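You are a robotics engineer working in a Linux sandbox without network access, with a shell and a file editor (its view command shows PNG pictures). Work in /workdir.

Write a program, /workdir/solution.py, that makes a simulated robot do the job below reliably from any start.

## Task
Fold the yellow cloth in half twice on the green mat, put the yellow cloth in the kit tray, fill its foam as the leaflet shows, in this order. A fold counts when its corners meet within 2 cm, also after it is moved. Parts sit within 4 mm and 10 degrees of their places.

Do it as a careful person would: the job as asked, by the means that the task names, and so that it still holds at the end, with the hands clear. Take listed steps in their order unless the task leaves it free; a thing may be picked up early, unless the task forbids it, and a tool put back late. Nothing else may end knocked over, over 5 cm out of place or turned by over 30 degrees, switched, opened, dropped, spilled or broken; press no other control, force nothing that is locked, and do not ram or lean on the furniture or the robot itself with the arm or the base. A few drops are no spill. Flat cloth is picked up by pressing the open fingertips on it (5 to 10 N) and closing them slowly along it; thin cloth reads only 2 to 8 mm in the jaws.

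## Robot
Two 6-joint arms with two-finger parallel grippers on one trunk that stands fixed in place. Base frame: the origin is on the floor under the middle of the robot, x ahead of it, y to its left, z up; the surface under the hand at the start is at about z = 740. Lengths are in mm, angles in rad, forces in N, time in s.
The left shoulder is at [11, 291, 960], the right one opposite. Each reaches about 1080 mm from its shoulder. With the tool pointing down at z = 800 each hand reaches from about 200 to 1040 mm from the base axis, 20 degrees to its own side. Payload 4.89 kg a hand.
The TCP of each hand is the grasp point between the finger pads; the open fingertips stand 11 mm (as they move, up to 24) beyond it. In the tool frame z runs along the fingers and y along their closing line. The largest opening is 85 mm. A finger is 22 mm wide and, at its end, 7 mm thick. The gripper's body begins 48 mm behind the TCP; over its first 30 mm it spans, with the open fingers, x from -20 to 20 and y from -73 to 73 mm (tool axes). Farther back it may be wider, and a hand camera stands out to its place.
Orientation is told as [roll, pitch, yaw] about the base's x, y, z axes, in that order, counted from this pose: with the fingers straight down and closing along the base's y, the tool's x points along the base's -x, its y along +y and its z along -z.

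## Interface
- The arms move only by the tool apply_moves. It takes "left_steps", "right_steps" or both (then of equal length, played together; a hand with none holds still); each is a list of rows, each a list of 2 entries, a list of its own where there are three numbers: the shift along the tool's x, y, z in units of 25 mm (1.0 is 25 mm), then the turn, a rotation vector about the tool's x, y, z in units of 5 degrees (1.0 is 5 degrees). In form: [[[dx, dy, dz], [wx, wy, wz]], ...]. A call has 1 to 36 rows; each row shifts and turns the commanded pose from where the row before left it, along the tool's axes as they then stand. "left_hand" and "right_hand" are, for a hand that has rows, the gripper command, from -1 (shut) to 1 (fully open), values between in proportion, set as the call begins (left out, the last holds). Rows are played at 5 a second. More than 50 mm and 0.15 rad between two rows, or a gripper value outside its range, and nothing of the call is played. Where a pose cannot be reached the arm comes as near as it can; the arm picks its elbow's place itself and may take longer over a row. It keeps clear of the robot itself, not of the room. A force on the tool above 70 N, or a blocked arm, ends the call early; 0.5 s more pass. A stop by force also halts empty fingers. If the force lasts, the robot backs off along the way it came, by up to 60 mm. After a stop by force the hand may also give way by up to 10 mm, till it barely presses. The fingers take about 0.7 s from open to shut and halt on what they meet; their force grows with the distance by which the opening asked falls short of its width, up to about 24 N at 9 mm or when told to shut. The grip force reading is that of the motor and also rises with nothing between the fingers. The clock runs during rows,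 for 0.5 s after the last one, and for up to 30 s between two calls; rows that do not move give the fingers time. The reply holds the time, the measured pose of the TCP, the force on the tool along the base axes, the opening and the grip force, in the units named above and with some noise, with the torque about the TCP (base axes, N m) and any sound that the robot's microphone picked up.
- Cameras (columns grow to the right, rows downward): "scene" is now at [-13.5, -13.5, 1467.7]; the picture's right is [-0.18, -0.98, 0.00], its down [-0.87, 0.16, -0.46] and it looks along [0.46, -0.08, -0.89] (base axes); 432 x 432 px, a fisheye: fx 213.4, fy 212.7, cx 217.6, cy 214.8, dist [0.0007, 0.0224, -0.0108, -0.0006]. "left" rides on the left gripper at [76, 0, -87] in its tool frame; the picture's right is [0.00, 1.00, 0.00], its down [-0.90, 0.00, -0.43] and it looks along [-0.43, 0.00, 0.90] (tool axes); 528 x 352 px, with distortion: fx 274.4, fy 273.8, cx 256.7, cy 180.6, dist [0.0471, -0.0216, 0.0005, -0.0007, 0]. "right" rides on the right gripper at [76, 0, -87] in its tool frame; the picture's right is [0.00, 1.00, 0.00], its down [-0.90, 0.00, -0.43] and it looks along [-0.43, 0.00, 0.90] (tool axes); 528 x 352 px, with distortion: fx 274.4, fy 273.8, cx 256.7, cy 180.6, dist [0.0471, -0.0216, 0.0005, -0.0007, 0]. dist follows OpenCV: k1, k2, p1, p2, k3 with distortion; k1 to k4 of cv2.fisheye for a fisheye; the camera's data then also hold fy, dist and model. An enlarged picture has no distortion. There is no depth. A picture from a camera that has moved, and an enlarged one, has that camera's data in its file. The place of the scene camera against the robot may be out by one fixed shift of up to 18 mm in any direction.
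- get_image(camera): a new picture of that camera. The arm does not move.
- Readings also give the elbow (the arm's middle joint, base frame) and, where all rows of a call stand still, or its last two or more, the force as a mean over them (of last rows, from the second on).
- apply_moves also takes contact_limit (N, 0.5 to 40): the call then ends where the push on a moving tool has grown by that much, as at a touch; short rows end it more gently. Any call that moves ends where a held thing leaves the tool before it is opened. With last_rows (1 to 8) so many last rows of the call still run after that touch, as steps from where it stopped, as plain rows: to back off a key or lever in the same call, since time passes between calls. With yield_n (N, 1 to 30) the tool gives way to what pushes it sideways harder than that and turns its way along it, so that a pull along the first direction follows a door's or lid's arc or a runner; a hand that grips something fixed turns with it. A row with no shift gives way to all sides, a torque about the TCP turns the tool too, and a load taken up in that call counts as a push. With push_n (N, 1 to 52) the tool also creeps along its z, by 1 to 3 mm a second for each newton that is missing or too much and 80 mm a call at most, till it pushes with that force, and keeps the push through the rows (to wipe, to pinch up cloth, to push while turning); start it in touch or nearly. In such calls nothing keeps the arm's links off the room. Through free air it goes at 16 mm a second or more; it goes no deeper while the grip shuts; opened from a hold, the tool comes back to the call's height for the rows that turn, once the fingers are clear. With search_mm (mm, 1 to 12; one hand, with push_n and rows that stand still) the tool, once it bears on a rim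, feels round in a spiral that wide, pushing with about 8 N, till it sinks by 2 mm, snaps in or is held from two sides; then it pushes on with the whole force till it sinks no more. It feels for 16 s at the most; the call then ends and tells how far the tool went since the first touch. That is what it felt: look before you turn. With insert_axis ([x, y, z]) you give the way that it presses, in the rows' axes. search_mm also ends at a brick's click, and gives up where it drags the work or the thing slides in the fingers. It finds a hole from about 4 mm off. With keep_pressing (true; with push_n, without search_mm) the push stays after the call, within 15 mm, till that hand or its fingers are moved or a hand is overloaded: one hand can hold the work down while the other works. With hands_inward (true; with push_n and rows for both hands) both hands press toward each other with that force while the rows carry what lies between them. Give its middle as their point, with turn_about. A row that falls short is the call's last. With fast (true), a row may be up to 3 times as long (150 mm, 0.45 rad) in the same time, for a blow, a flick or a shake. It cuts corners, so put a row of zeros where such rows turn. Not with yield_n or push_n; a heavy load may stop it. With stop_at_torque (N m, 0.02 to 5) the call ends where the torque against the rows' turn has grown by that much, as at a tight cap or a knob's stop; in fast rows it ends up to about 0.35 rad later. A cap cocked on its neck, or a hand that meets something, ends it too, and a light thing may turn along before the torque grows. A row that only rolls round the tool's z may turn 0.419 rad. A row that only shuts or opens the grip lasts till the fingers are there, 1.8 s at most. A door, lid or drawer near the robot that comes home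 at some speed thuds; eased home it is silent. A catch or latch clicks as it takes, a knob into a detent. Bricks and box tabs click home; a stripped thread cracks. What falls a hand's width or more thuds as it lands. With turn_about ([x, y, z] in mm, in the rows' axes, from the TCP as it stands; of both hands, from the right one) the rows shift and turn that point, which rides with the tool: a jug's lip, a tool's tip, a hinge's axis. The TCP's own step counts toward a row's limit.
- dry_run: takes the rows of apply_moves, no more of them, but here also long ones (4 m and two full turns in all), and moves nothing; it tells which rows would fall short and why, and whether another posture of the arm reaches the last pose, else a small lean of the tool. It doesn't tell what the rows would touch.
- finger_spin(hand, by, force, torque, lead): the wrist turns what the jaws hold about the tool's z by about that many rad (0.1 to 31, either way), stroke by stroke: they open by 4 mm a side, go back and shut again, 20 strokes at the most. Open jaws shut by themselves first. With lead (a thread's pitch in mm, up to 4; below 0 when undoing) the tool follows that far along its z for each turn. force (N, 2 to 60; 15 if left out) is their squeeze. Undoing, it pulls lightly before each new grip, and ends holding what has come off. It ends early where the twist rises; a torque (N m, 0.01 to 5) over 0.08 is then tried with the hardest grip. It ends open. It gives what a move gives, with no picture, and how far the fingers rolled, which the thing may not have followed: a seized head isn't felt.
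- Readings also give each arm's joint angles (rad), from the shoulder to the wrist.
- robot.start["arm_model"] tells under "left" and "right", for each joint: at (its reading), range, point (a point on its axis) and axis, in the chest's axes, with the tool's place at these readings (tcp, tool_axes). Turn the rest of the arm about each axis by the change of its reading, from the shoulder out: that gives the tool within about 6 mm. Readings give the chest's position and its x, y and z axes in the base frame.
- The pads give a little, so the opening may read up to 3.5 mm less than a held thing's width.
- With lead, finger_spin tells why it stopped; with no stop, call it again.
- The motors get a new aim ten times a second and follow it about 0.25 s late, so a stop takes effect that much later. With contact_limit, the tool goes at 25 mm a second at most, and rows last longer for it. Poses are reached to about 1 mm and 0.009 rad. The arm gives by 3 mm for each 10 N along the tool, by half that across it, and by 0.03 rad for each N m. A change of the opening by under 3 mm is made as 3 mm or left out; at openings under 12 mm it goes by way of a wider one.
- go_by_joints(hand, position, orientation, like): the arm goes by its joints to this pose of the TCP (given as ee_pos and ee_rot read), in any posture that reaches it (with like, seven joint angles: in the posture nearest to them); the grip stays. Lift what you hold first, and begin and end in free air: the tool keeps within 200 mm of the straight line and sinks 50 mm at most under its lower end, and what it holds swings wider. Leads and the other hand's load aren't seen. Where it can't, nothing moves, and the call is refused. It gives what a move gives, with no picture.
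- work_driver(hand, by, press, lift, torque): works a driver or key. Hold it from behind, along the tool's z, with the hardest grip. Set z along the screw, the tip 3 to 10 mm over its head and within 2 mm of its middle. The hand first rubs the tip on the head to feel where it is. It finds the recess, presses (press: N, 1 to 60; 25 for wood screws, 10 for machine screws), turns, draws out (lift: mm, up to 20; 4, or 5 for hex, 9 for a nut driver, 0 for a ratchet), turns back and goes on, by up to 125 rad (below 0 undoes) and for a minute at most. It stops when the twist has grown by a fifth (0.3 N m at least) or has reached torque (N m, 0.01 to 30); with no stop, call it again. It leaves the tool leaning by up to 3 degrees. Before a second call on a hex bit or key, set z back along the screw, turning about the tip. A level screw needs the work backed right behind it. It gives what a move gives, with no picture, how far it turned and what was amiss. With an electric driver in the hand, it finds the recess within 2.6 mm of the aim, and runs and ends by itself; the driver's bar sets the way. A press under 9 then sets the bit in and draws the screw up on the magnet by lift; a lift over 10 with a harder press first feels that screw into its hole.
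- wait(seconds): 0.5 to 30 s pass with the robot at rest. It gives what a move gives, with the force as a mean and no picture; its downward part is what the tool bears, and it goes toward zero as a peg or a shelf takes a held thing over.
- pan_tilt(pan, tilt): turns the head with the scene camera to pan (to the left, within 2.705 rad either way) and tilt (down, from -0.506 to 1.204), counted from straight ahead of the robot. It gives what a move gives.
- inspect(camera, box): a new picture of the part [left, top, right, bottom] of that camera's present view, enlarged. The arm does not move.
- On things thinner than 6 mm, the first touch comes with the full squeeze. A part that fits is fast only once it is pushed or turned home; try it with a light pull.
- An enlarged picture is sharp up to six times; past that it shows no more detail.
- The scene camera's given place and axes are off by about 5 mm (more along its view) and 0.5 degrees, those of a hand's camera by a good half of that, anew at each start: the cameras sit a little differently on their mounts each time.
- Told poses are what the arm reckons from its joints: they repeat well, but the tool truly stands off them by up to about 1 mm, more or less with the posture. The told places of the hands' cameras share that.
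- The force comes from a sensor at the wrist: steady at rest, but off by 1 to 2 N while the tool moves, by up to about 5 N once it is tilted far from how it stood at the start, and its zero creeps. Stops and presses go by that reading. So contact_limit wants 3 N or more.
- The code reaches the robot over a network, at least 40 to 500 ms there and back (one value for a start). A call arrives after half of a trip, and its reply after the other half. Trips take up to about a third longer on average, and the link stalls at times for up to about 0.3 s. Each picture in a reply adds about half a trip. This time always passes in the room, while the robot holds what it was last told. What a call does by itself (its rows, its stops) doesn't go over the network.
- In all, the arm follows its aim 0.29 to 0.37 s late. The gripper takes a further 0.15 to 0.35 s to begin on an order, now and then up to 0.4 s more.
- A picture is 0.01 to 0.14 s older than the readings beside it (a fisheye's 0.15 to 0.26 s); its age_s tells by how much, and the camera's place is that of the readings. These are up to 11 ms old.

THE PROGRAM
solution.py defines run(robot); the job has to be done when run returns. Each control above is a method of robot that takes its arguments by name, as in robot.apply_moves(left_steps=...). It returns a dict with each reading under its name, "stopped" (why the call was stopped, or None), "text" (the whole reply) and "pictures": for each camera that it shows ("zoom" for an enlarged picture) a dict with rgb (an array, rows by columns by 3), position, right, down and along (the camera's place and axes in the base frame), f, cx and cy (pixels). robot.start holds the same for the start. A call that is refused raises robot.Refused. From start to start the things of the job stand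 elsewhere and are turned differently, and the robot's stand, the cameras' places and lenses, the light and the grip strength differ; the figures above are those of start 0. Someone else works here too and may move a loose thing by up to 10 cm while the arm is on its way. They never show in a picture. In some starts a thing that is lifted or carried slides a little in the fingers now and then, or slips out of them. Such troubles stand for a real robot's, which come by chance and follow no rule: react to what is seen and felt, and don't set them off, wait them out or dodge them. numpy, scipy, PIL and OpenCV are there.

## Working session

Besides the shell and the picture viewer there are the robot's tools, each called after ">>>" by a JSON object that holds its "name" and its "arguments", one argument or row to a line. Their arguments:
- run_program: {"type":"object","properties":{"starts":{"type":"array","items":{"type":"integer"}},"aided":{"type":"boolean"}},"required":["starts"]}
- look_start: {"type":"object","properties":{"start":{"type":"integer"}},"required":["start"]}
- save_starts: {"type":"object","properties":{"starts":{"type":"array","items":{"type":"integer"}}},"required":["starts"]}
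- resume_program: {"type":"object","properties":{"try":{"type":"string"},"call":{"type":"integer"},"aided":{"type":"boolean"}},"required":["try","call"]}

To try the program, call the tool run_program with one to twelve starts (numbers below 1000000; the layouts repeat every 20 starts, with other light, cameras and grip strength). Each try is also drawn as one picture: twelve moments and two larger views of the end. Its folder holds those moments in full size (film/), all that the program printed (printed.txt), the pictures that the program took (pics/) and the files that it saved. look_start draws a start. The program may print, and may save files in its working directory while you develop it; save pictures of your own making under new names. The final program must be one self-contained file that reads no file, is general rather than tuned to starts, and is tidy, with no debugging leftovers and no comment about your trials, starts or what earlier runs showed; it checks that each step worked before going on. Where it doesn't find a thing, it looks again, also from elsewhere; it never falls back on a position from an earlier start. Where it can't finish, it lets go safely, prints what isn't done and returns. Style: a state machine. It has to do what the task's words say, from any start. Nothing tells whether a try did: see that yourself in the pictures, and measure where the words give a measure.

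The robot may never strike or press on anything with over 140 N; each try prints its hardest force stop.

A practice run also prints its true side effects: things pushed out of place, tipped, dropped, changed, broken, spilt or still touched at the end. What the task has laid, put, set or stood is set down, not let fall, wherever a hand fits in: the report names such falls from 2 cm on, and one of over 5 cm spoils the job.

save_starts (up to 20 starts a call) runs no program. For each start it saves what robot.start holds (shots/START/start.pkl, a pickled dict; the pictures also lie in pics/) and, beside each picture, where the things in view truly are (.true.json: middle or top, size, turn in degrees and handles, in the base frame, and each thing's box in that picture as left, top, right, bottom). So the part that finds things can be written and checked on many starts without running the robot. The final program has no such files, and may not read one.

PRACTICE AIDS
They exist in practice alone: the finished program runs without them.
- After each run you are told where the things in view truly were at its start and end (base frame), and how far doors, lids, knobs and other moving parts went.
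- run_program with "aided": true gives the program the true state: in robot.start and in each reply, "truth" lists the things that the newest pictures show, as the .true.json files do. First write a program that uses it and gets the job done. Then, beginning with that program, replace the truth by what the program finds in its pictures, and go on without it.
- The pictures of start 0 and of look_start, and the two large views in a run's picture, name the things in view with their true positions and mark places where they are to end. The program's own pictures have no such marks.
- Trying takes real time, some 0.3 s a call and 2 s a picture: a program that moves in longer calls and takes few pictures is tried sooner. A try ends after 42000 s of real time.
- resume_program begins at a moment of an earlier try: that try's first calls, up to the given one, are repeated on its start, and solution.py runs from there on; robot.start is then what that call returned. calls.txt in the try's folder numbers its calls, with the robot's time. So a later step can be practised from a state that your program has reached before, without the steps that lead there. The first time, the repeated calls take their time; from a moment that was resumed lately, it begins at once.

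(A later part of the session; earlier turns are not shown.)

```bash
cd /workdir && cat src/45_shapes.py src/50_kit.py
```

```text
# ---------------------------------------------------------- rigid things

Place = namedtuple("Place", "centre axes")


def turned(*degrees):
    return Rotation.from_rotvec(degrees, degrees=True).as_matrix()


def prism(size, *levels):
    """The corners of an upright bar at some levels; equal sides make it round."""
    if size[0] == size[1]:
        section = [size[0] / 2 * heading(angle) for angle in range(0, 360, 15)]
    else:
        section = [(x * size[0] / 2, y * size[1] / 2) for x, y in product((1, -1), repeat=2)]
    return np.array([at(point, z) for point in section for z in levels])


class Part(namedtuple("Part", "name size hue depth grip seat hole")):
    """size: thickness, width, height; hue, depth: of its colour against the table's;
    grip: how far down the fingertips take it; seat, hole: its hole's place in the tray, and size."""

    @property
    def is_round(self):
        return self.size[0] == self.size[1]

    @property
    def pieces(self):
        """Convex pieces whose outlines show in a picture, each with whether it has the part's colour."""
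        top = self.size[2] / 2
        if not self.is_round:
            return [(prism(self.size, -top, top), True)]
        cap, shoulder = 0.8 * vec(*self.size), 0.53 * top
        return [(prism(self.size, -top, shoulder), True), (prism(cap, shoulder, top), False)]

    def balls(self, place):
        thickness, width, height = self.size
        spots = product(np.linspace(-1, 1, int(width / max(thickness, 10))) * (width - thickness) / 2,
                        np.linspace(-1, 1, 9) * (height / 2 - thickness / 4))
        return np.array([[*(place.centre + place.axes @ vec(0, y, z)), thickness / 2] for y, z in spots])


# In the leaflet's order.
PARTS = (Part("blue spray bottle", (32, 32, 98), 141, 0.35, 42, (122.4, 62.6), (35, 35)),
         Part("red primer bottle", (22, 22, 68), 0, 0.20, 30, (122.4, 0.5), (25, 25)),
         Part("green wax tube", (27, 27, 80), -133, 0.22, 36, (122.4, -60.0), (31, 31)),
         Part("pocket squeegee", (2, 58, 90), -56, 0.70, 26, (72.0, 49.3), (7, 63)),
         Part("felt block", (18, 50, 60), -75, 0.08, 18, (72.4, -48.5), (23, 55)))


def chroma(rgb):
    r, g, b = np.log(np.array(channels(rgb)) + 8)
    return np.stack([r - g, b - g], -1)


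class View:
    """A picture made ready for fitting shapes to it."""

    def __init__(self, picture, white):
        self.picture = picture
        self.chroma = chroma(picture["rgb"]) - np.float32(white)
        grey = cv2.GaussianBlur(np.log(picture["rgb"].mean(2, np.float32) + 20), (0, 0), 0.8)
        dx, dy = self.slopes(np.dstack([grey, 1.5 * self.chroma]))
        edges = np.dstack([(dx * dx - dy * dy).sum(2), (2 * dx * dy).sum(2)])   # by doubled angle
        strength = np.sqrt(np.linalg.norm(edges, axis=2, keepdims=True)) + 1e-6
        self.edges = edges / strength / (strength + 0.03)

    @staticmethod
    def slopes(image):
        return [cv2.Sobel(image, cv2.CV_32F, order, 1 - order, scale=0.125) for order in (1, 0)]

    def tint(self, part):
        """How much each pixel has a part's colour, from 0 to 1."""
        along, across = (self.chroma @ np.float32(heading(part.hue + turn)) for turn in (0, 90))
        depth = np.interp(along / part.depth, (0.3, 1, 3, 5), (0, 1, 1, 0))
        return np.float32(depth * np.clip(2 - np.abs(across) / (0.015 + 0.17 * np.abs(along)), 0, 1))

    def blobs(self, part, points):
        """How much more the part's colour shows at some points than round them, and which of them are in sight."""
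        tint = self.tint(part)
        size = self.picture["f"] * part.size[1] / norm(points.mean((0, 1)) - self.picture["position"])
        inner, outer = (cv2.GaussianBlur(tint, (0, 0), size * share) for share in (0.2, 0.7))
        values, seen = sample(dict(self.picture, rgb=inner - outer), points)
        return np.sqrt(np.maximum(values, 0)) * seen, seen

    def field(self, part, blur):
        tint = self.tint(part) if part else np.zeros_like(self.edges[..., 0])
        return cv2.GaussianBlur(np.dstack([self.edges, *self.slopes(tint)]), (0, 0), blur)

    def support(self, field, pieces, centres, axes):
        """How well the picture bears out the pieces' outlines at each of some nearly equal places."""
        points, weights = [], []
        for corners, coloured in pieces:
            pixels = project(self.picture, centres[0] + corners @ axes[0].T)
            hull = cv2.convexHull(np.float32(pixels), returnPoints=False).ravel()
            for a, b in zip(hull, np.roll(hull, -1)):
                length, (x, y) = norm(pixels[b] - pixels[a]), left_of(unit(pixels[b] - pixels[a]))
                count = int(length / 5) + 1
                points.append(np.linspace(corners[a], corners[b], 2 * count + 1)[1::2])
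                weights += [length / count * vec(x * x - y * y, 2 * x * y, coloured * x, coloured * y, 1)] * count
        placed = centres[:, None] + np.concatenate(points) @ axes.transpose(0, 2, 1)
        values, seen = sample(dict(self.picture, rgb=field), placed)
        weights = np.array(weights)
        return ((values * weights[:, :4]).sum(2) * seen).sum(1) / weights[:, 4].sum()


def fit(views, pieces, guesses, part=None):
    """The (score, place) at which the pieces' outlines fit the views best.

    A guess is a place with how far it may be off: along the base's axes, and about its own.
    """
    random = np.random.default_rng(0)
    results = [(0.0, *guess) for guess in guesses]
    for blur, shares, kept in ((2.5, (1, 0.6, 0.4), 4), (1.2, (0.3, 0.2, 0.12), 2), (0.6, (0.08, 0.05, 0.03), 1)):
        fields = [view.field(part, blur) for view in views]
        for share, index in product(shares, range(len(results))):
            _, place, doubt = results[index]
            steps = np.insert(random.uniform(-share, share, (250, 6)) * doubt, 0, 0, axis=0)
            centres, axes = place.centre + steps[:, :3], place.axes @ turned(*steps[:, 3:])
            scores = np.mean([view.support(field, pieces, centres, axes) for view, field in zip(views, fields)], 0)
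            results[index] = scores.max(), Place(centres[scores.argmax()], axes[scores.argmax()]), doubt
        results = sorted(results, key=lambda result: -result[0])[:kept]
    return results[0][:2]


def likely_spots(views, part, centre, half, count):
    """The points round a centre at which the views agree most on the part's colour."""
    line = np.arange(-half, half, 4.0)
    grid = np.stack(np.meshgrid(centre[0] + line, centre[1] + line, TABLE + np.arange(2, 80, 7), indexing="ij"), -1)
    values, seen = np.sum([view.blobs(part, grid.reshape(len(line), -1, 3)) for view in views], 0)
    volume = ((values / np.maximum(seen, 2.5)) ** 2).reshape(grid.shape[:3])
    plan = volume.max(2) + volume.mean(2)
    spots = []
    for _ in range(count):
        cell = np.unravel_index(plan.argmax(), plan.shape)
        spots.append(grid[cell][volume[cell].argmax()])
        plan[np.linalg.norm(grid[..., 0, :2] - spots[-1][:2], axis=2) < 35] = 0
    return spots


def guesses_near(part, spot):
    """Guesses for a part near a spot: standing on the table, or any way it may have fallen."""
    thickness, width, height = part.size
    yaws = [0] if part.is_round else range(-90, 90, 30)
    in_holder = thickness < 5
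    on_table = at(spot, TABLE + 4 * in_holder + height / 2)
    spin = 0 if part.is_round else 15
    for yaw in yaws:
        yield Place(on_table, turned(0, 0, yaw)), (14, 14, 0, 0, 4 * in_holder, spin)
        if not in_holder:
            yield Place(on_table + 20 * UP, turned(0, 0, yaw)), (12, 12, 10, 6, 6, spin)
    if spot[2] < FOAM + width:
        for yaw in range(0, 360 if part.is_round else 180, 30):
            axes = turned(0, 0, yaw) @ turned(0, 90, 0)
            for along in (0.3 * height, -0.1 * height) if part.is_round else (0,):
                yield Place(spot + along * axes[:, 2], axes), (10, 10, 8, 15, 12, spin)


# --------------------------------------------------------------------- kit

Grasp = namedtuple("Grasp", "tip axes width")


class Kit:
    """The tray, and filling its foam."""

    HAND = "right"
    BAY = -50.0         # the middle of the cloth's bay, from the tray's
    FOAM_BLOCK = 97.0

    def __init__(self, arms, eyes):
        self.arms, self.eyes = arms, eyes
        self.tray = None
        self.white = None       # the table's colour in the hand's pictures
        self.places = {}        # where each part was last seen
        self.seated = []

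    def look(self, point, distance, yaw=0.0, slant=0.0):
        return View(self.eyes.look(self.HAND, point, distance, yaw, slant), self.white)

    def find_tray(self, near):
        """Find the tray roughly by its dark bay, and the wall beyond it."""
        bay = self.eyes.survey(tray_dark, 20000, near.origin)
        plan = Plan(self.eyes.look(self.HAND, at(bay - (0, 90), TABLE), 430), bay, 500, TABLE, 2.0)
        strip = np.median(chroma(plan.rgb)[200:300], 0)
        self.white = np.median(strip[90:180], 0)
        self.arms.body.wall = plan.origin[1] + plan.step * max(np.flatnonzero(
            np.linalg.norm(strip[:130] - self.white, axis=1) > 0.12), default=0) - 10
        outlines = plan.outlines(tray_dark(plan.rgb) & plan.seen, 20000)
        if not outlines:
            raise StepFailed("the tray is not in sight")
        frame = box(min(outlines, key=lambda outline: norm(centroid(outline) - bay)), near.yaw)[0]
        self.tray = frame.moved(-self.BAY)
        DEV("rough tray", bay, self.tray.origin, self.tray.yaw, self.arms.body.wall)

    def measure_tray(self):
        """Fit the outlines of the foam and its holes; tells the view."""
        pieces = [(prism(part.hole, 0) + at(part.seat, 0), False) for part in PARTS if part not in self.seated]
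        pieces += [(prism((101, 196), 0) + (self.FOAM_BLOCK, 0, 0), False), (prism((300, 200), 0), False)]
        for distance, shifts, turns in ((250, (-8, 8), (0,)), (400, range(-96, 97, 16), (-10, 0, 10)), (250, (-8, 8), (0,))):
            view = self.look(at(self.tray.point(80, 0), FOAM), distance, 0, 25)
            guesses = [(Place(at(self.tray.point(x, y), FOAM), turned(0, 0, self.tray.yaw + turn)), (8, 8, 0, 0, 0, 4))
                       for x, y, turn in product(shifts, shifts, turns)]
            score, place = fit([view], pieces, guesses)
            DEV("tray", round(score, 2), place.centre, bearing(place.axes[:, 0]))
            if score > 0.3:
                self.tray = Frame(place.centre[:2], bearing(place.axes[:, 0]))
                if len(turns) == 1:
                    return view
        raise StepFailed("the tray's foam is not in sight")

    def seat(self, part):
        return Place(at(self.tray.point(*part.seat), MAT + part.size[2] / 2), turned(0, 0, self.tray.yaw))

    def check(self, part):
        """See that a part stands in its hole."""
        view, seat = self.measure_tray(), self.seat(part)
        shoulder = seat.centre + seat.axes @ vec(-part.size[0] / 2, 0, 0.22 * part.size[2] if part.is_round else part.size[2] / 2 - 8)
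        DEV("check", part.name, view.blobs(part, shoulder[None, None])[0].item(), TRUTH(part))
        if view.blobs(part, shoulder[None, None])[0] < 0.22:
            raise StepFailed(f"the {part.name} is not in its hole")
        self.places[part] = seat
        self.seated.append(part)

    def survey(self, parts, shift):
        """Look over the table round the tray from four sides."""
        views = [self.look(at(self.tray.point(ahead, left + shift), TABLE), 420, yaw, 20)
                 for ahead, left, yaw in ((-170, -150, -70), (40, -190, -100), (40, -190, 100), (-170, -150, 70))]
        for part in parts:
            spots = likely_spots(views, part, self.tray.point(-70, -130 + shift), 320, 3)
            score, self.places[part] = fit(views, part.pieces, [guess for spot in spots for guess in guesses_near(part, spot)], part)
            DEV("survey", part.name, round(score, 2), self.places[part].centre)

    def find(self, part):
        """Look closely at a part where it was last seen, and search for it if it is not there."""
        for shift in (None, 0, 130, 300):
            if shift is not None:
                self.survey([other for other in PARTS if other == part or not (shift or other in self.seated)], shift)
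            if part in self.places:
                aim = self.places[part].centre
                views = [self.look(aim, 240, yaw, 28) for yaw in (-85, 0, 85)]
                spots = likely_spots(views, part, aim, 110, 2)
                score, place = fit(views, part.pieces, [guess for spot in spots for guess in guesses_near(part, spot)], part)
                DEV("find", part.name, round(score, 2), place.centre, place.axes[:, 2].round(2).tolist(), TRUTH(part))
                if score > 0.42:
                    self.places[part] = place
                    return
        raise StepFailed(f"the {part.name} is not in sight")

    def awkwardness(self, part, grasp, play):
        """How much the hand leans, and crowds the table, the tray, the other parts and the leaflet behind the tray."""
        tip, axes, width = grasp
        if axes[2, 2] > -0.55 or not self.arms.can_stand(self.HAND, tip - 50 * axes[:, 2], axes):
            return np.inf
        fingers = [[*(tip + axes @ vec(0, side * ((width + play) / 2 + out), -back)), radius]
                   for side in (1, -1) for out, back, radius in ((2, 8, 9), (3, 28, 11), (17, 52, 15))]
        balls = np.concatenate([fingers, self.arms.body.balls(self.HAND, tip, axes)])
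        (ahead, left), (z, radius) = self.tray.local(balls[:, :2]).T, balls[:, 2:].T
        outside = np.maximum(np.abs(ahead) - 150, np.abs(left) - 100)
        in_bay = 95 - np.maximum(np.abs(ahead - self.BAY), np.abs(left))
        from_tray = np.hypot(np.maximum(np.maximum(outside, in_bay), 0), np.maximum(z - FOAM, 0))
        from_leaflet = 0.84 * (165 - ahead) + 0.54 * (z - TABLE)
        rooms = [(gaps - radius).min() for gaps in (z - TABLE + 10, from_tray + 10, from_leaflet)]
        rooms += [room(balls, other.balls(place)) for other, place in self.places.items() if other != part]
        numbers = self.arms.body.numbers(self.HAND, tip, axes)
        lean = norm(numbers[4:])
        return lean + lean ** 2 / 100 + abs(numbers[3]) / 50 + width / 10 + sum(max(0, 20 - gap) ** 2 / 8 for gap in rooms)

    def plan(self, part):
        """The best grasp of a part where it is, and the same grasp with the part in its hole."""
        centre, axes = self.places[part]
        seat, spot = self.seat(part), (part.size[2] / 2 - part.grip) * UP
        turns = range(0, 360, 15 if part.is_round else 90)
        ends_up = [axes] if part.is_round else [axes, axes @ turned(180, 0, 0)]
        plans = []
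        for pitch, width in product(range(-55, 56, 5), set(part.size[:2])):
            holds = [tool(turn, pitch) for turn in turns if part.size[turn % 180 == 0] == width]
            picks = [Grasp(centre + end_up @ spot, end_up @ hold, width) for end_up in ends_up for hold in holds]
            picks = [pick for pick in picks if abs(pick.axes[2, 1]) < (0.13 if part.is_round else 0.5)]
            puts = [Grasp(seat.centre + spot, seat.axes @ hold, width) for hold in holds]
            if picks:
                costs = [self.awkwardness(part, pick, 16) for pick in picks], [self.awkwardness(part, put, 8) for put in puts]
                plans.append((sum(map(min, costs)), picks[np.argmin(costs[0])], puts[np.argmin(costs[1])]))
        cost, pick, put = min(plans, key=lambda plan: plan[0], default=(np.inf, None, None))
        if cost == np.inf:
            raise StepFailed(f"the hand cannot get at the {part.name}")
        DEV("plan", round(cost), [self.arms.body.numbers(self.HAND, *g[:2])[3:].round() for g in (pick, put)], pick.width)
        return pick, put

    def feel_toward(self, tip):
        """Move the fingertips toward a point, till they touch."""
        self.arms.follow([{self.HAND: (tip, self.arms.axes(self.HAND))}], speed=25, contact_limit=4)

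    def take(self, part, grasp):
        tip, axes, width = grasp
        hand, lies = self.HAND, self.places[part].axes[2, 2] < 0.7
        self.arms.travel({hand: (tip - (part.grip + 15) * axes[:, 2], axes)}, width + (9 if lies else 16), HOVER)
        self.feel_toward(tip - (part.size[0] if lies else 0) * axes[:, 2] / 2 + (10 if lies else 0) * UP)
        if lies:
            self.feel_toward(tip)
        if norm(self.arms.tip(hand) - tip) > 10:
            raise StepFailed(f"something is in the way to the {part.name}")
        self.arms.rest([hand], 1, 0)
        DEV("took", self.arms.width(hand), self.arms.tip(hand) - tip, self.arms.force(hand), TRUTH(part))
        if abs(self.arms.width(hand) - width) > min(4, width / 2):
            raise StepFailed(f"the {part.name} is not in the fingers")

    def carry(self, part, tip, axes):
        """Lift the held part over the others and take it to over a pose, keeping it from over the cloth."""
        hand = self.HAND
        start, held = self.arms.tip(hand), self.arms.axes(hand)
        height = HOVER + part.size[2] - part.grip
        ahead, left = self.tray.local(start[:2])
        corners = [self.tray.point(x, min(left, -150)) for x in (ahead, 50)] if ahead < 50 else []
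        self.arms.shift([hand], 30 * UP, speed=60)
        self.arms.follow([{hand: pose} for pose in ((at(start, height), held), *((at(point, height), axes) for point in (*corners, tip)),
                                                    (tip + 50 * UP, axes))])

    def insert(self, part, tip):
        """Lower the held part into its hole, feeling round if it comes down on the rim."""
        hand = self.HAND
        across = self.arms.axes(hand)[:, 1]
        for x, y in ((0, 0), (2.5, 0), (-2.5, 0), (0, 2), (0, -2), (5, 0), (-5, 0), (7.5, 0), (-7.5, 0)):
            goal = tip + x * np.cross(across, UP) + y * across
            if x or y:
                self.arms.follow([{hand: (at(point, self.arms.tip(hand)[2] + 5), self.arms.axes(hand))}
                                  for point in (self.arms.tip(hand), goal)], speed=30)
            self.feel_toward(goal - 3 * UP)
            DEV("down", x, y, self.arms.tip(hand) - tip)
            if self.arms.tip(hand)[2] - tip[2] < FOAM - MAT - 5:
                return
        raise StepFailed(f"the {part.name} does not go into its hole")

    def let_go(self):
        hand = self.HAND
        self.arms.rest([hand], 1, np.clip(self.arms.width(hand) + 9, 13, FULL_OPEN))
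        tip, axes = self.arms.tip(hand) - 50 * self.arms.axes(hand)[:, 2], self.arms.axes(hand)
        self.arms.follow([{hand: (point, axes)} for point in (tip, at(tip, max(tip[2], HOVER)))], speed=120)

    def put_in(self, part):
        self.find(part)
        pick, put = self.plan(part)
        try:
            self.take(part, pick)
            taken = self.arms.tip(self.HAND)
            goal = put.tip + put.axes @ pick.axes.T @ (taken - pick.tip)
            self.carry(part, goal, put.axes)
            try:
                self.insert(part, goal)
            except HoldLost:
                raise
            except StepFailed:
                self.carry(part, taken, pick.axes)
                self.feel_toward(taken)
                raise
        finally:
            self.let_go()
        self.check(part)
```

```bash
cd /workdir && cat dev/wrap.py dev/x.py dev/w.py dev/j2.py dev/j3.py dev/p2.py dev/u4.py dev/see.sh dev/cl.sh dev/looks.py
```

```text
# ---- dev wrapper
import sys as _sys, os as _os, time as _time, pickle as _pickle, traceback as _tb
np.set_printoptions(precision=1,suppress=True,linewidth=200,legacy='1.25')
_LOG=None; _RES=None; SPY=None
def LOG(*a):
    print(*a,file=_LOG,flush=True)
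def DEV(*a):
    a=[round(float(v),1) if isinstance(v,float) and abs(v)>1 else v for v in a]
    if SPY is None: return print(*a)
    print(SPY.n,*a,file=_RES,flush=True); LOG('##',*a)
def TRUE():
    C=SPY.corners()
    return f"{C.astype(int).tolist()} top {SPY.truth['yellow cloth']['top_z']:.0f} sp {max(norm(p-q) for p in C for q in C):.0f}".replace(', ',',') if len(C) else ''
class Spy:
    def __init__(s,r):
        s._r=r; s.start=dict(r.start); s.Refused=r.Refused; s.n=0; s.t0=_time.time(); s.truth={}; s._t(r.start); s.hist=[]; s.time=0
        if 'arm_model' not in s.start or 'left_ee_pos' not in s.start:
            s.start=dict(s.wait(seconds=0.5)); s.start['arm_model']=_pickle.load(open('/workdir/shots/0/start.pkl','rb'))['arm_model']
    def _t(s,r):
        for t in r.get('truth') or []: s.truth[t['name']+('_top' if 'top' in t else '')]=t
    def corners(s):
        return np.array(s.truth['yellow cloth']['own_corners']) if 'yellow cloth' in s.truth else np.zeros((0,3))
    def __getattr__(s,name):
        def call(**kw):
            st=[f.name for f in _tb.extract_stack()[:-1] if f.name not in('play','follow','go','shift','rest','run','_run','<module>','call','_run_code','_run_module_as_main','main')][-3:]
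            r=getattr(s._r,name)(**kw); s.n+=1; s._t(r); s.time=r.get('time',s.time)
            o={k:(len(v) if k.endswith('steps') else (round(v,2) if isinstance(v,float) else v)) for k,v in kw.items()}
            line=f"{s.n} t={s.time} r={_time.time()-s.t0:.0f} {'>'.join(st)} {name if name!='apply_moves' else ''} {str(o).replace(chr(39),'')}"
            for h in HANDS:
                if h+'_steps' in kw and h+'_ee_pos' in r:
                    line+=f"\n     {h[0]} {r[h+'_ee_pos']} {np.degrees(r[h+'_ee_rot'])} F{r[h+'_contact_force']} w{r[h+'_width']} g{r[h+'_grasp_force']}"
            if r.get('stopped'): line+='\n     STOP '+r['stopped'][:160]
            for l in r['text'].split('\n'):
                if 'sound' in l or 'heard' in l or 'reach' in l or 'search' in l or name=='dry_run': line+='\n     '+l
            if name=='apply_moves' and r.get('truth') and len(s.corners()): line+="\n     C "+TRUE()
            LOG(line)
            for p in r.get('pictures',{}).values():
                _pickle.dump(dict(pic=p,truth=dict(s.truth),reading=s.hist[-1] if s.hist else None,where=st),open(f'p{s.n:03d}.pkl','wb'))
            if 'left_ee_pos' in r: s.hist=[{k:v for k,v in r.items() if k!='pictures'}]
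            return r
        return call
def SAVE(plan,name,marks=()):
    if SPY is None: return
    o=np.clip(plan.rgb,0,255).astype(np.uint8).copy()
    for ms,col in((SPY.corners(),(255,0,0)),(marks,(0,0,255))):
        for q in ms: cv2.circle(o,tuple(int(round(v)) for v in ((np.array(q[:2])-plan.origin)/plan.step)[::-1]),5,col,2)
    cv2.imwrite(f'o{SPY.n:03d}_{name}.png',o[::-1,::-1,::-1])
SHOTS=[]
def SHOT(name):
    for h in SHOTS:
        r=SPY.inspect(camera=h,box=[137,160,377,310]); cv2.imwrite(f'o{SPY.n:03d}_{name}.png',r['pictures']['zoom']['rgb'][::-1,::-1,::-1])
_run=run
def run(robot):
    global _LOG,_RES,SPY
    _LOG=open('log.txt','w'); _RES=open('res.txt','w'); SPY=Spy(robot); LOG(_os.getcwd())
    try: _run(SPY)
    except StepFailed as e: DEV('FAILED',e)
def TRUTH(p):
    t=SPY.truth.get(p.name); return f"T{t['centre']} {t['yaw']} {t['tilt']}".replace('.0','') if t else ''
def RUN(): return int(_os.path.basename(_os.getcwd())[:3])
def zs(robot,h,name,box=[157,170,357,290]):
    r=robot.inspect(camera=h,box=box); cv2.imwrite(f'o{SPY.n:03d}_{name}.png',r['pictures']['zoom']['rgb'][::-1,::-1,::-1])
def snap(robot,p,name,half=35):
    q=project(robot.get_image(camera='scene')['pictures']['scene'],p)
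    r=robot.inspect(camera='scene',box=[int(q[0]-half),int(q[1]-half*.7),int(q[0]+half),int(q[1]+half*.7)])
    cv2.imwrite(f'o{SPY.n:03d}_{name}.png',r['pictures']['zoom']['rgb'][...,::-1])
def setup(robot,src=None):
    import glob
    a=Arms(robot); a.reading=robot.wait(seconds=0.5); e=Eyes(robot,a); s=int(_os.getcwd().split('start')[-1])
    f=sorted(glob.glob(f'/workdir/runs/*_start{s}/mount.pkl'))
    if f: e.mount=_pickle.load(open(f[-1],'rb'))
    robot.get_image(camera='scene'); bay=vec(*SPY.truth['kit tray_top']['top'][:2])
    c=Cloth(a,e,Frame(bay+[95,370],0)); c.place=vec(*SPY.truth['yellow cloth']['centre'][:2])
    return a,e,c,Frame(bay,0),s
INS=46.0; RI=15.0
def fold1(a,c,goal,force=5,lean=35):
    middles=sorted([c.open_end()[0].moved(-CLOTH/2,0,t) for t in (90,-90)],key=lambda m:-m.ahead[1])
    pair=Pair(*[edge_point(c.outline,m)-k*m.ahead for m,k in zip(middles,(12,INS))],yaws=(-90,-90))
    c.pinch(pair.poses(pair.frame,2),(39,42,45),force); g=goal.moved(0,(INS-12)/2)
    a.follow([pair.poses(pair.frame,20),pair.poses(pair.frame,175,10)],speed=110); a.follow(pair.carried(g.moved(235),(175,147),(10,30)),speed=150); a.rest(HANDS,2)
    DEV('hangs',TRUE())
    a.follow(pair.along(g,((230,137,30),(180,128,30),(140,118,30),(100,106,30),(75,92,30),(45,60,30),(27,28,33),(16,14,lean),(0,12,lean))),speed=90)
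def upper(axes): return axes[:,1]*np.sign(axes[2,1])
def gape(a,h,start,end,step=12):
    """move the upper finger only"""
    ws=np.linspace(start,end,int(np.ceil(abs(end-start)/step))+1)
    for w0,w1 in zip(ws,ws[1:]):
        A=a.axes(h); a.nudge({h:upper(A)*(w1-w0)/2+A[:,2]*(drawn_back(w1)-drawn_back(w0))},w1)
def page(goal,keys):
    return [{'right':(at(goal.point(x,y),MAT+z),leaned(leaned(tool(goal.yaw+yaw),goal.left,side),-goal.ahead,back))} for x,y,z,yaw,back,side in keys]
KEYS=dict(d=[(7,-97,49,-72,35,3),(26,-78,76,-58,28,9),(60,-42,86,-35,25,15),(78,-2,81,-12,23,15),(74,35,70,16,25,8),(52,58,52,50,32,2),(25,72,34,80,42,0),(6,82,22,90,45,0)])
def station(goal,h,inset,z,ahead=0,lean=45,splay=None):
    splay={'right':0,'left':34}[h] if splay is None else splay
    return at(goal.point(ahead,150-inset),MAT+z),leaned(leaned(tool(goal.yaw-90*SIDE[h]),SIDE[h]*goal.left,splay),-goal.ahead,lean)
def meet(a,c,goal,see,k='d'):
    gape(a,'left',3,14); a.follow([{'left':station(goal,'left',RI,12,3)}],speed=60); gape(a,'left',14,66,18)
    path=page(goal,KEYS[k])
    for s in (slice(0,3),slice(3,5),slice(5,None)): a.follow(path[s],speed=110); DEV('turn',a.width('right'),TRUE()); see('turn')
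def meet2(a,c,goal,see):
    a.follow([{'right':station(goal,'right',INS,18,5)}],speed=60); see('over')
    gape(a,'left',66,14,18); c.shut(['left']); DEV('met',a.width('left'),TRUE()); see('met')
def zipup(a,c,goal,see,w=18,end=122):
    a.rest(['right'],1,16); out=station(goal,'right',INS,18+22,5-22)
    a.follow([{'right':out}],speed=60); a.follow([{'right':station(goal,'right',INS,24+22,3-22),'left':station(goal,'left',RI,24,3)}],speed=60); a.rest(['right'],1,44)
    a.follow([{'right':station(goal,'right',INS,23,3)}],speed=50); a.rest(['right'],1,w); see('in')
    a.follow([{'right':station(goal,'right',INS+15,14,3),'left':station(goal,'left',RI,14,1)},{'right':station(goal,'right',end,13,3)}],speed=40); see('zip')
    c.shut(['right']); DEV('zipped',a.width('right'),TRUE())
def hang(a,c,goal,see,end=122):
    P=lambda x,z,l:{'right':station(goal,'right',end,z,x,l),'left':station(goal,'left',RI,z,x,l)}
    a.follow([P(10,40,40),P(50,110,30),P(110,175,15),P(200,175,15)],speed=110); a.rest(HANDS,2); DEV('hangs',[a.width(h) for h in HANDS],TRUE()); see('hang')
    a.follow([P(*k) for k in ((230,147,30),(230,137,30),(180,128,30),(140,118,30),(100,106,30),(75,92,30),(45,60,33),(27,28,40),(16,14,45),(0,12,45))],speed=90); DEV('laid',TRUE()); see('laid')
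def release(a,c,goal,see):
    a.rest(['right'],1,14); a.follow([{'right':station(goal,'right',INS,48,-25)},{'right':station(goal,'right',INS+110,70,-25)}],speed=100)
    a.rest(['left'],1,12); a.follow([{'left':station(goal,'left',RI,11,3,splay=0)}],speed=60); c.shut(['left'])
    a.follow([{'left':station(goal,'left',RI,6,0,-5,0)}],speed=60); DEV('up',a.width('left'),a.force('left'),TRUE()); see('up')
    a.rest(['left'],1,16); a.shift(['left'],30*UP,speed=60); see('off'); c.place=goal.point(60,75); c.trail=goal.ahead
def retake(a,c,see,lean=35,push=15,opening=36):
    frame=box(c.outline,bearing(-c.trail))[0]; right,left=(frame.local(q)[1] for q in c.corners(frame.yaw,60))
    pair=Pair(edge_point(c.outline,frame,left+16),edge_point(c.outline,frame,right-16),(9,0)); DEV('pair',pair.frame.origin,pair.frame.yaw,pair.half)
    poses={h:(t+opening/2*upper(A),A) for h,(t,A) in pair.poses(pair.frame.moved(-8),6.2,lean).items()}
    a.travel({h:(t+30*UP,A) for h,(t,A) in poses.items()},opening,MAT+110); a.follow([poses],speed=60); a.shift(HANDS,at(push*pair.frame.ahead,0),speed=25); see('under')
    c.shut(HANDS); DEV('shut',[a.width(h) for h in HANDS],TRUE()); see('shut'); return pair
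def totray(a,c,pair,bay,see):
    lift=pair.poses(pair.frame.moved(30),50,30); pair.frame=pair.frame.moved(80)
    a.follow([lift,*pair.carried(bay.moved(170),(170,195,195,178),(20,40))],speed=120); a.rest(HANDS,2); DEV("hangs",[a.width(h) for h in HANDS],TRUE()); see('hang')
    a.follow(pair.along(bay,((170,163,40),(130,153,40),(98,138,38),(65,108,35),(0,50,25),(-35,24,12),(-50,9,4),(-64,8,0))),speed=70); DEV("laid",TRUE())
    a.rest(HANDS,1,18); a.shift(HANDS,50*UP,speed=60); c.place,c.trail=bay.origin,bay.ahead; c.look(300,8)
def run(robot):
    arms=Arms(robot); eyes=Eyes(robot,arms); s=int(_os.getcwd().split('start')[-1]); SHOTS.append('left')
    import glob
    if 'kit tray_top' not in SPY.truth: arms.travel(arms.PARK); robot.pan_tilt(pan=0,tilt=0.9); robot.get_image(camera='scene')
    bay=vec(*SPY.truth['kit tray_top']['top'][:2]); m=bay+[95,370]
    f=sorted(glob.glob(f'/workdir/runs/*_start{s}/mount.pkl'))
    if f: eyes.mount=_pickle.load(open(f[-1],'rb'))
    else: eyes.calibrate('left',m+vec(-90,-50)); _pickle.dump(eyes.mount,open('mount.pkl','wb'))
    c=Cloth(arms,eyes,Frame(m,0)); c.place=vec(*SPY.truth['yellow cloth']['centre'][:2])
    def apart(k): C=SPY.corners(); return max(sorted(norm(p-q) for q in C)[k] for p in C)
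    c.spread(); c.fold_once(); DEV('FOLD1',apart(1))
    if apart(1)>30: return
    c.fold_twice(); DEV('FOLD2',apart(3))
    if apart(3)>60: return
    c.stow(Frame(bay,0)); DEV('STOW',apart(3))
def run(robot):
    arms=Arms(robot); eyes=Eyes(robot,arms); s=int(_os.getcwd().split('start')[-1]); SHOTS.append('left')
    import glob
    if 'kit tray_top' not in SPY.truth: arms.travel(arms.PARK); robot.pan_tilt(pan=0,tilt=0.9); robot.get_image(camera='scene')
    bay=vec(*SPY.truth['kit tray_top']['top'][:2]); m=bay+[95,370]
    f=sorted(glob.glob(f'/workdir/runs/*_start{s}/mount.pkl'))
    if f: eyes.mount=_pickle.load(open(f[-1],'rb'))
    else: eyes.calibrate('left',m+vec(-90,-50)); _pickle.dump(eyes.mount,open('mount.pkl','wb'))
    c=Cloth(arms,eyes,Frame(m,0)); c.place=vec(*SPY.truth['yellow cloth']['centre'][:2])
    c.look(); c.shake_out(); c.look()
    if area(c.outline)<42000: c.shake_out(); c.look()
    yaw=box(c.outline)[0].yaw; K=Frame(extreme(c.outline,heading(yaw+135)),yaw)
    if s<20: c.drag({'left':K.point(25,-25)},heading(yaw+135),180); c.look()
    else:
        B=K.moved(100,0,180); c.drag({'left':K.point(18,-32),'right':edge_point(c.outline,B,200)+18*K.ahead},-K.ahead,125); c.look()
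        f=box(c.outline,90)[0]; c.drag({'left':edge_point(c.outline,f,-15)-18*f.ahead},f.ahead,120,78); c.look()
def run(robot):
    a=Arms(robot); e=Eyes(robot,a); k=Kit(a,e); s=int(_os.getcwd().split('start')[-1])
    m=e.survey(mat_green,40000); e.calibrate('right',m+vec(-100,-150))
    k.find_tray(Frame(m,0)); k.measure_tray()
    drops={PARTS[s%5],PARTS[(s//5+s+2)%5]}; carry=k.carry
    def dropping(part,tip,axes):
        if part in drops:
            drops.remove(part); a.shift(['right'],(60+s%3*25)*UP); a.shift(['right'],vec(25 if s%2 else -25,-12*(s%3),0))
            with suppress(HoldLost): a.follow([{'right':(a.tip('right')+vec(30,0,0),leaned(a.axes('right'),heading(s*50),22))}])
            a.rest(['right'],5,70); raise HoldLost('dropped')
        carry(part,tip,axes)
    k.carry=dropping
    for p in PARTS:
        for _ in range(4):
            try: k.put_in(p); break
            except StepFailed as x: DEV('FAIL',x)
def run(robot):
    a,e,c,bay,s=setup(robot); c.look()
    for way,force,opening,dist in ((90,4,80,90),(90,9,80,60),(0,6,30,60)):
        f=box(c.outline,way)[0]; t=edge_point(c.outline,f)-(20 if way else 80)*f.ahead; H=['left']
        c.press({'left':(at(t,MAT+3),tool(f.yaw))},opening,force); DEV('0',a.force('left'))
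        for k in range(2):
            a.shift(H,at(dist/2*f.ahead,0),speed=40); DEV('slid',a.force('left'),TRUE())
        a.shift(H,40*UP,speed=60); c.look()
#!/bin/bash
# usage: see.sh cols width [how many runs]
date +%H:%M; f=""
for n in $(ls runs | cut -d_ -f1 | uniq | tail -${3:-1}); do cat runs/${n}_*/res.txt | grep -v pressed; grep -hi "reach\|STOP\|sound" runs/${n}_*/log.txt | cut -c1-160; f="$f $(ls runs/${n}_*/o*.png 2>/dev/null | grep -v o00[0-5]_look)"; done
[ -n "${f// }" ] && python3 dev/mont.py $1 $2 $f
#!/bin/bash
# compact cloth log from the last flat look on
n=${1:-$(ls runs | tail -1 | cut -d_ -f1)}
for d in $(ls -d runs/${n}_* | sort -V); do echo "== ${d#runs/} lifts $(grep -c ' gap ' $d/res.txt)"; k=$(grep -n " gap " $d/res.txt | tail -1 | cut -d: -f1); tail -n +$((k+1)) $d/res.txt | grep -v "pressed\|widths\|laid" | sed -e "s/'left': //; s/'right': //; s/\],\[/ /g; s/,7\([4-9][0-9]\)/,\1/g; s/ top 7/ t/; s/\] \[[0-9. -]*\] /] /" | tr -d "[]{}()" | tr -s ' ' | cut -c1-110; done
import cv2,glob,sys,numpy as np
n=sys.argv[1]; first=int(sys.argv[2]); cols=int(sys.argv[3]); w=int(sys.argv[4]); per=int(sys.argv[5]) if len(sys.argv)>5 else 1; R=[]
for d in sorted(glob.glob(f'/workdir/runs/{n}_*'),key=lambda d:(int(d.split('start')[1])%20,d)):
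    if len(sys.argv)>6 and d.split('start')[1] not in sys.argv[6].split(','): continue
    F=sorted(glob.glob(d+'/o*look.png'))[first:][:cols]; I=[cv2.resize(cv2.imread(f)[70:450,70:450],(w,w),interpolation=cv2.INTER_AREA) for f in F] or [np.zeros((w,w,3),np.uint8)]
    cv2.putText(I[0],d.split('start')[1],(3,15),0,.6,(255,255,255),2); R.append(np.hstack(I+[I[0]*0]*(cols-len(I))))
R+=[R[0]*0]*(-len(R)%per); cv2.imwrite('/workdir/view/m.png',np.vstack([np.hstack(R[i:i+per]) for i in range(0,len(R),per)]))
```

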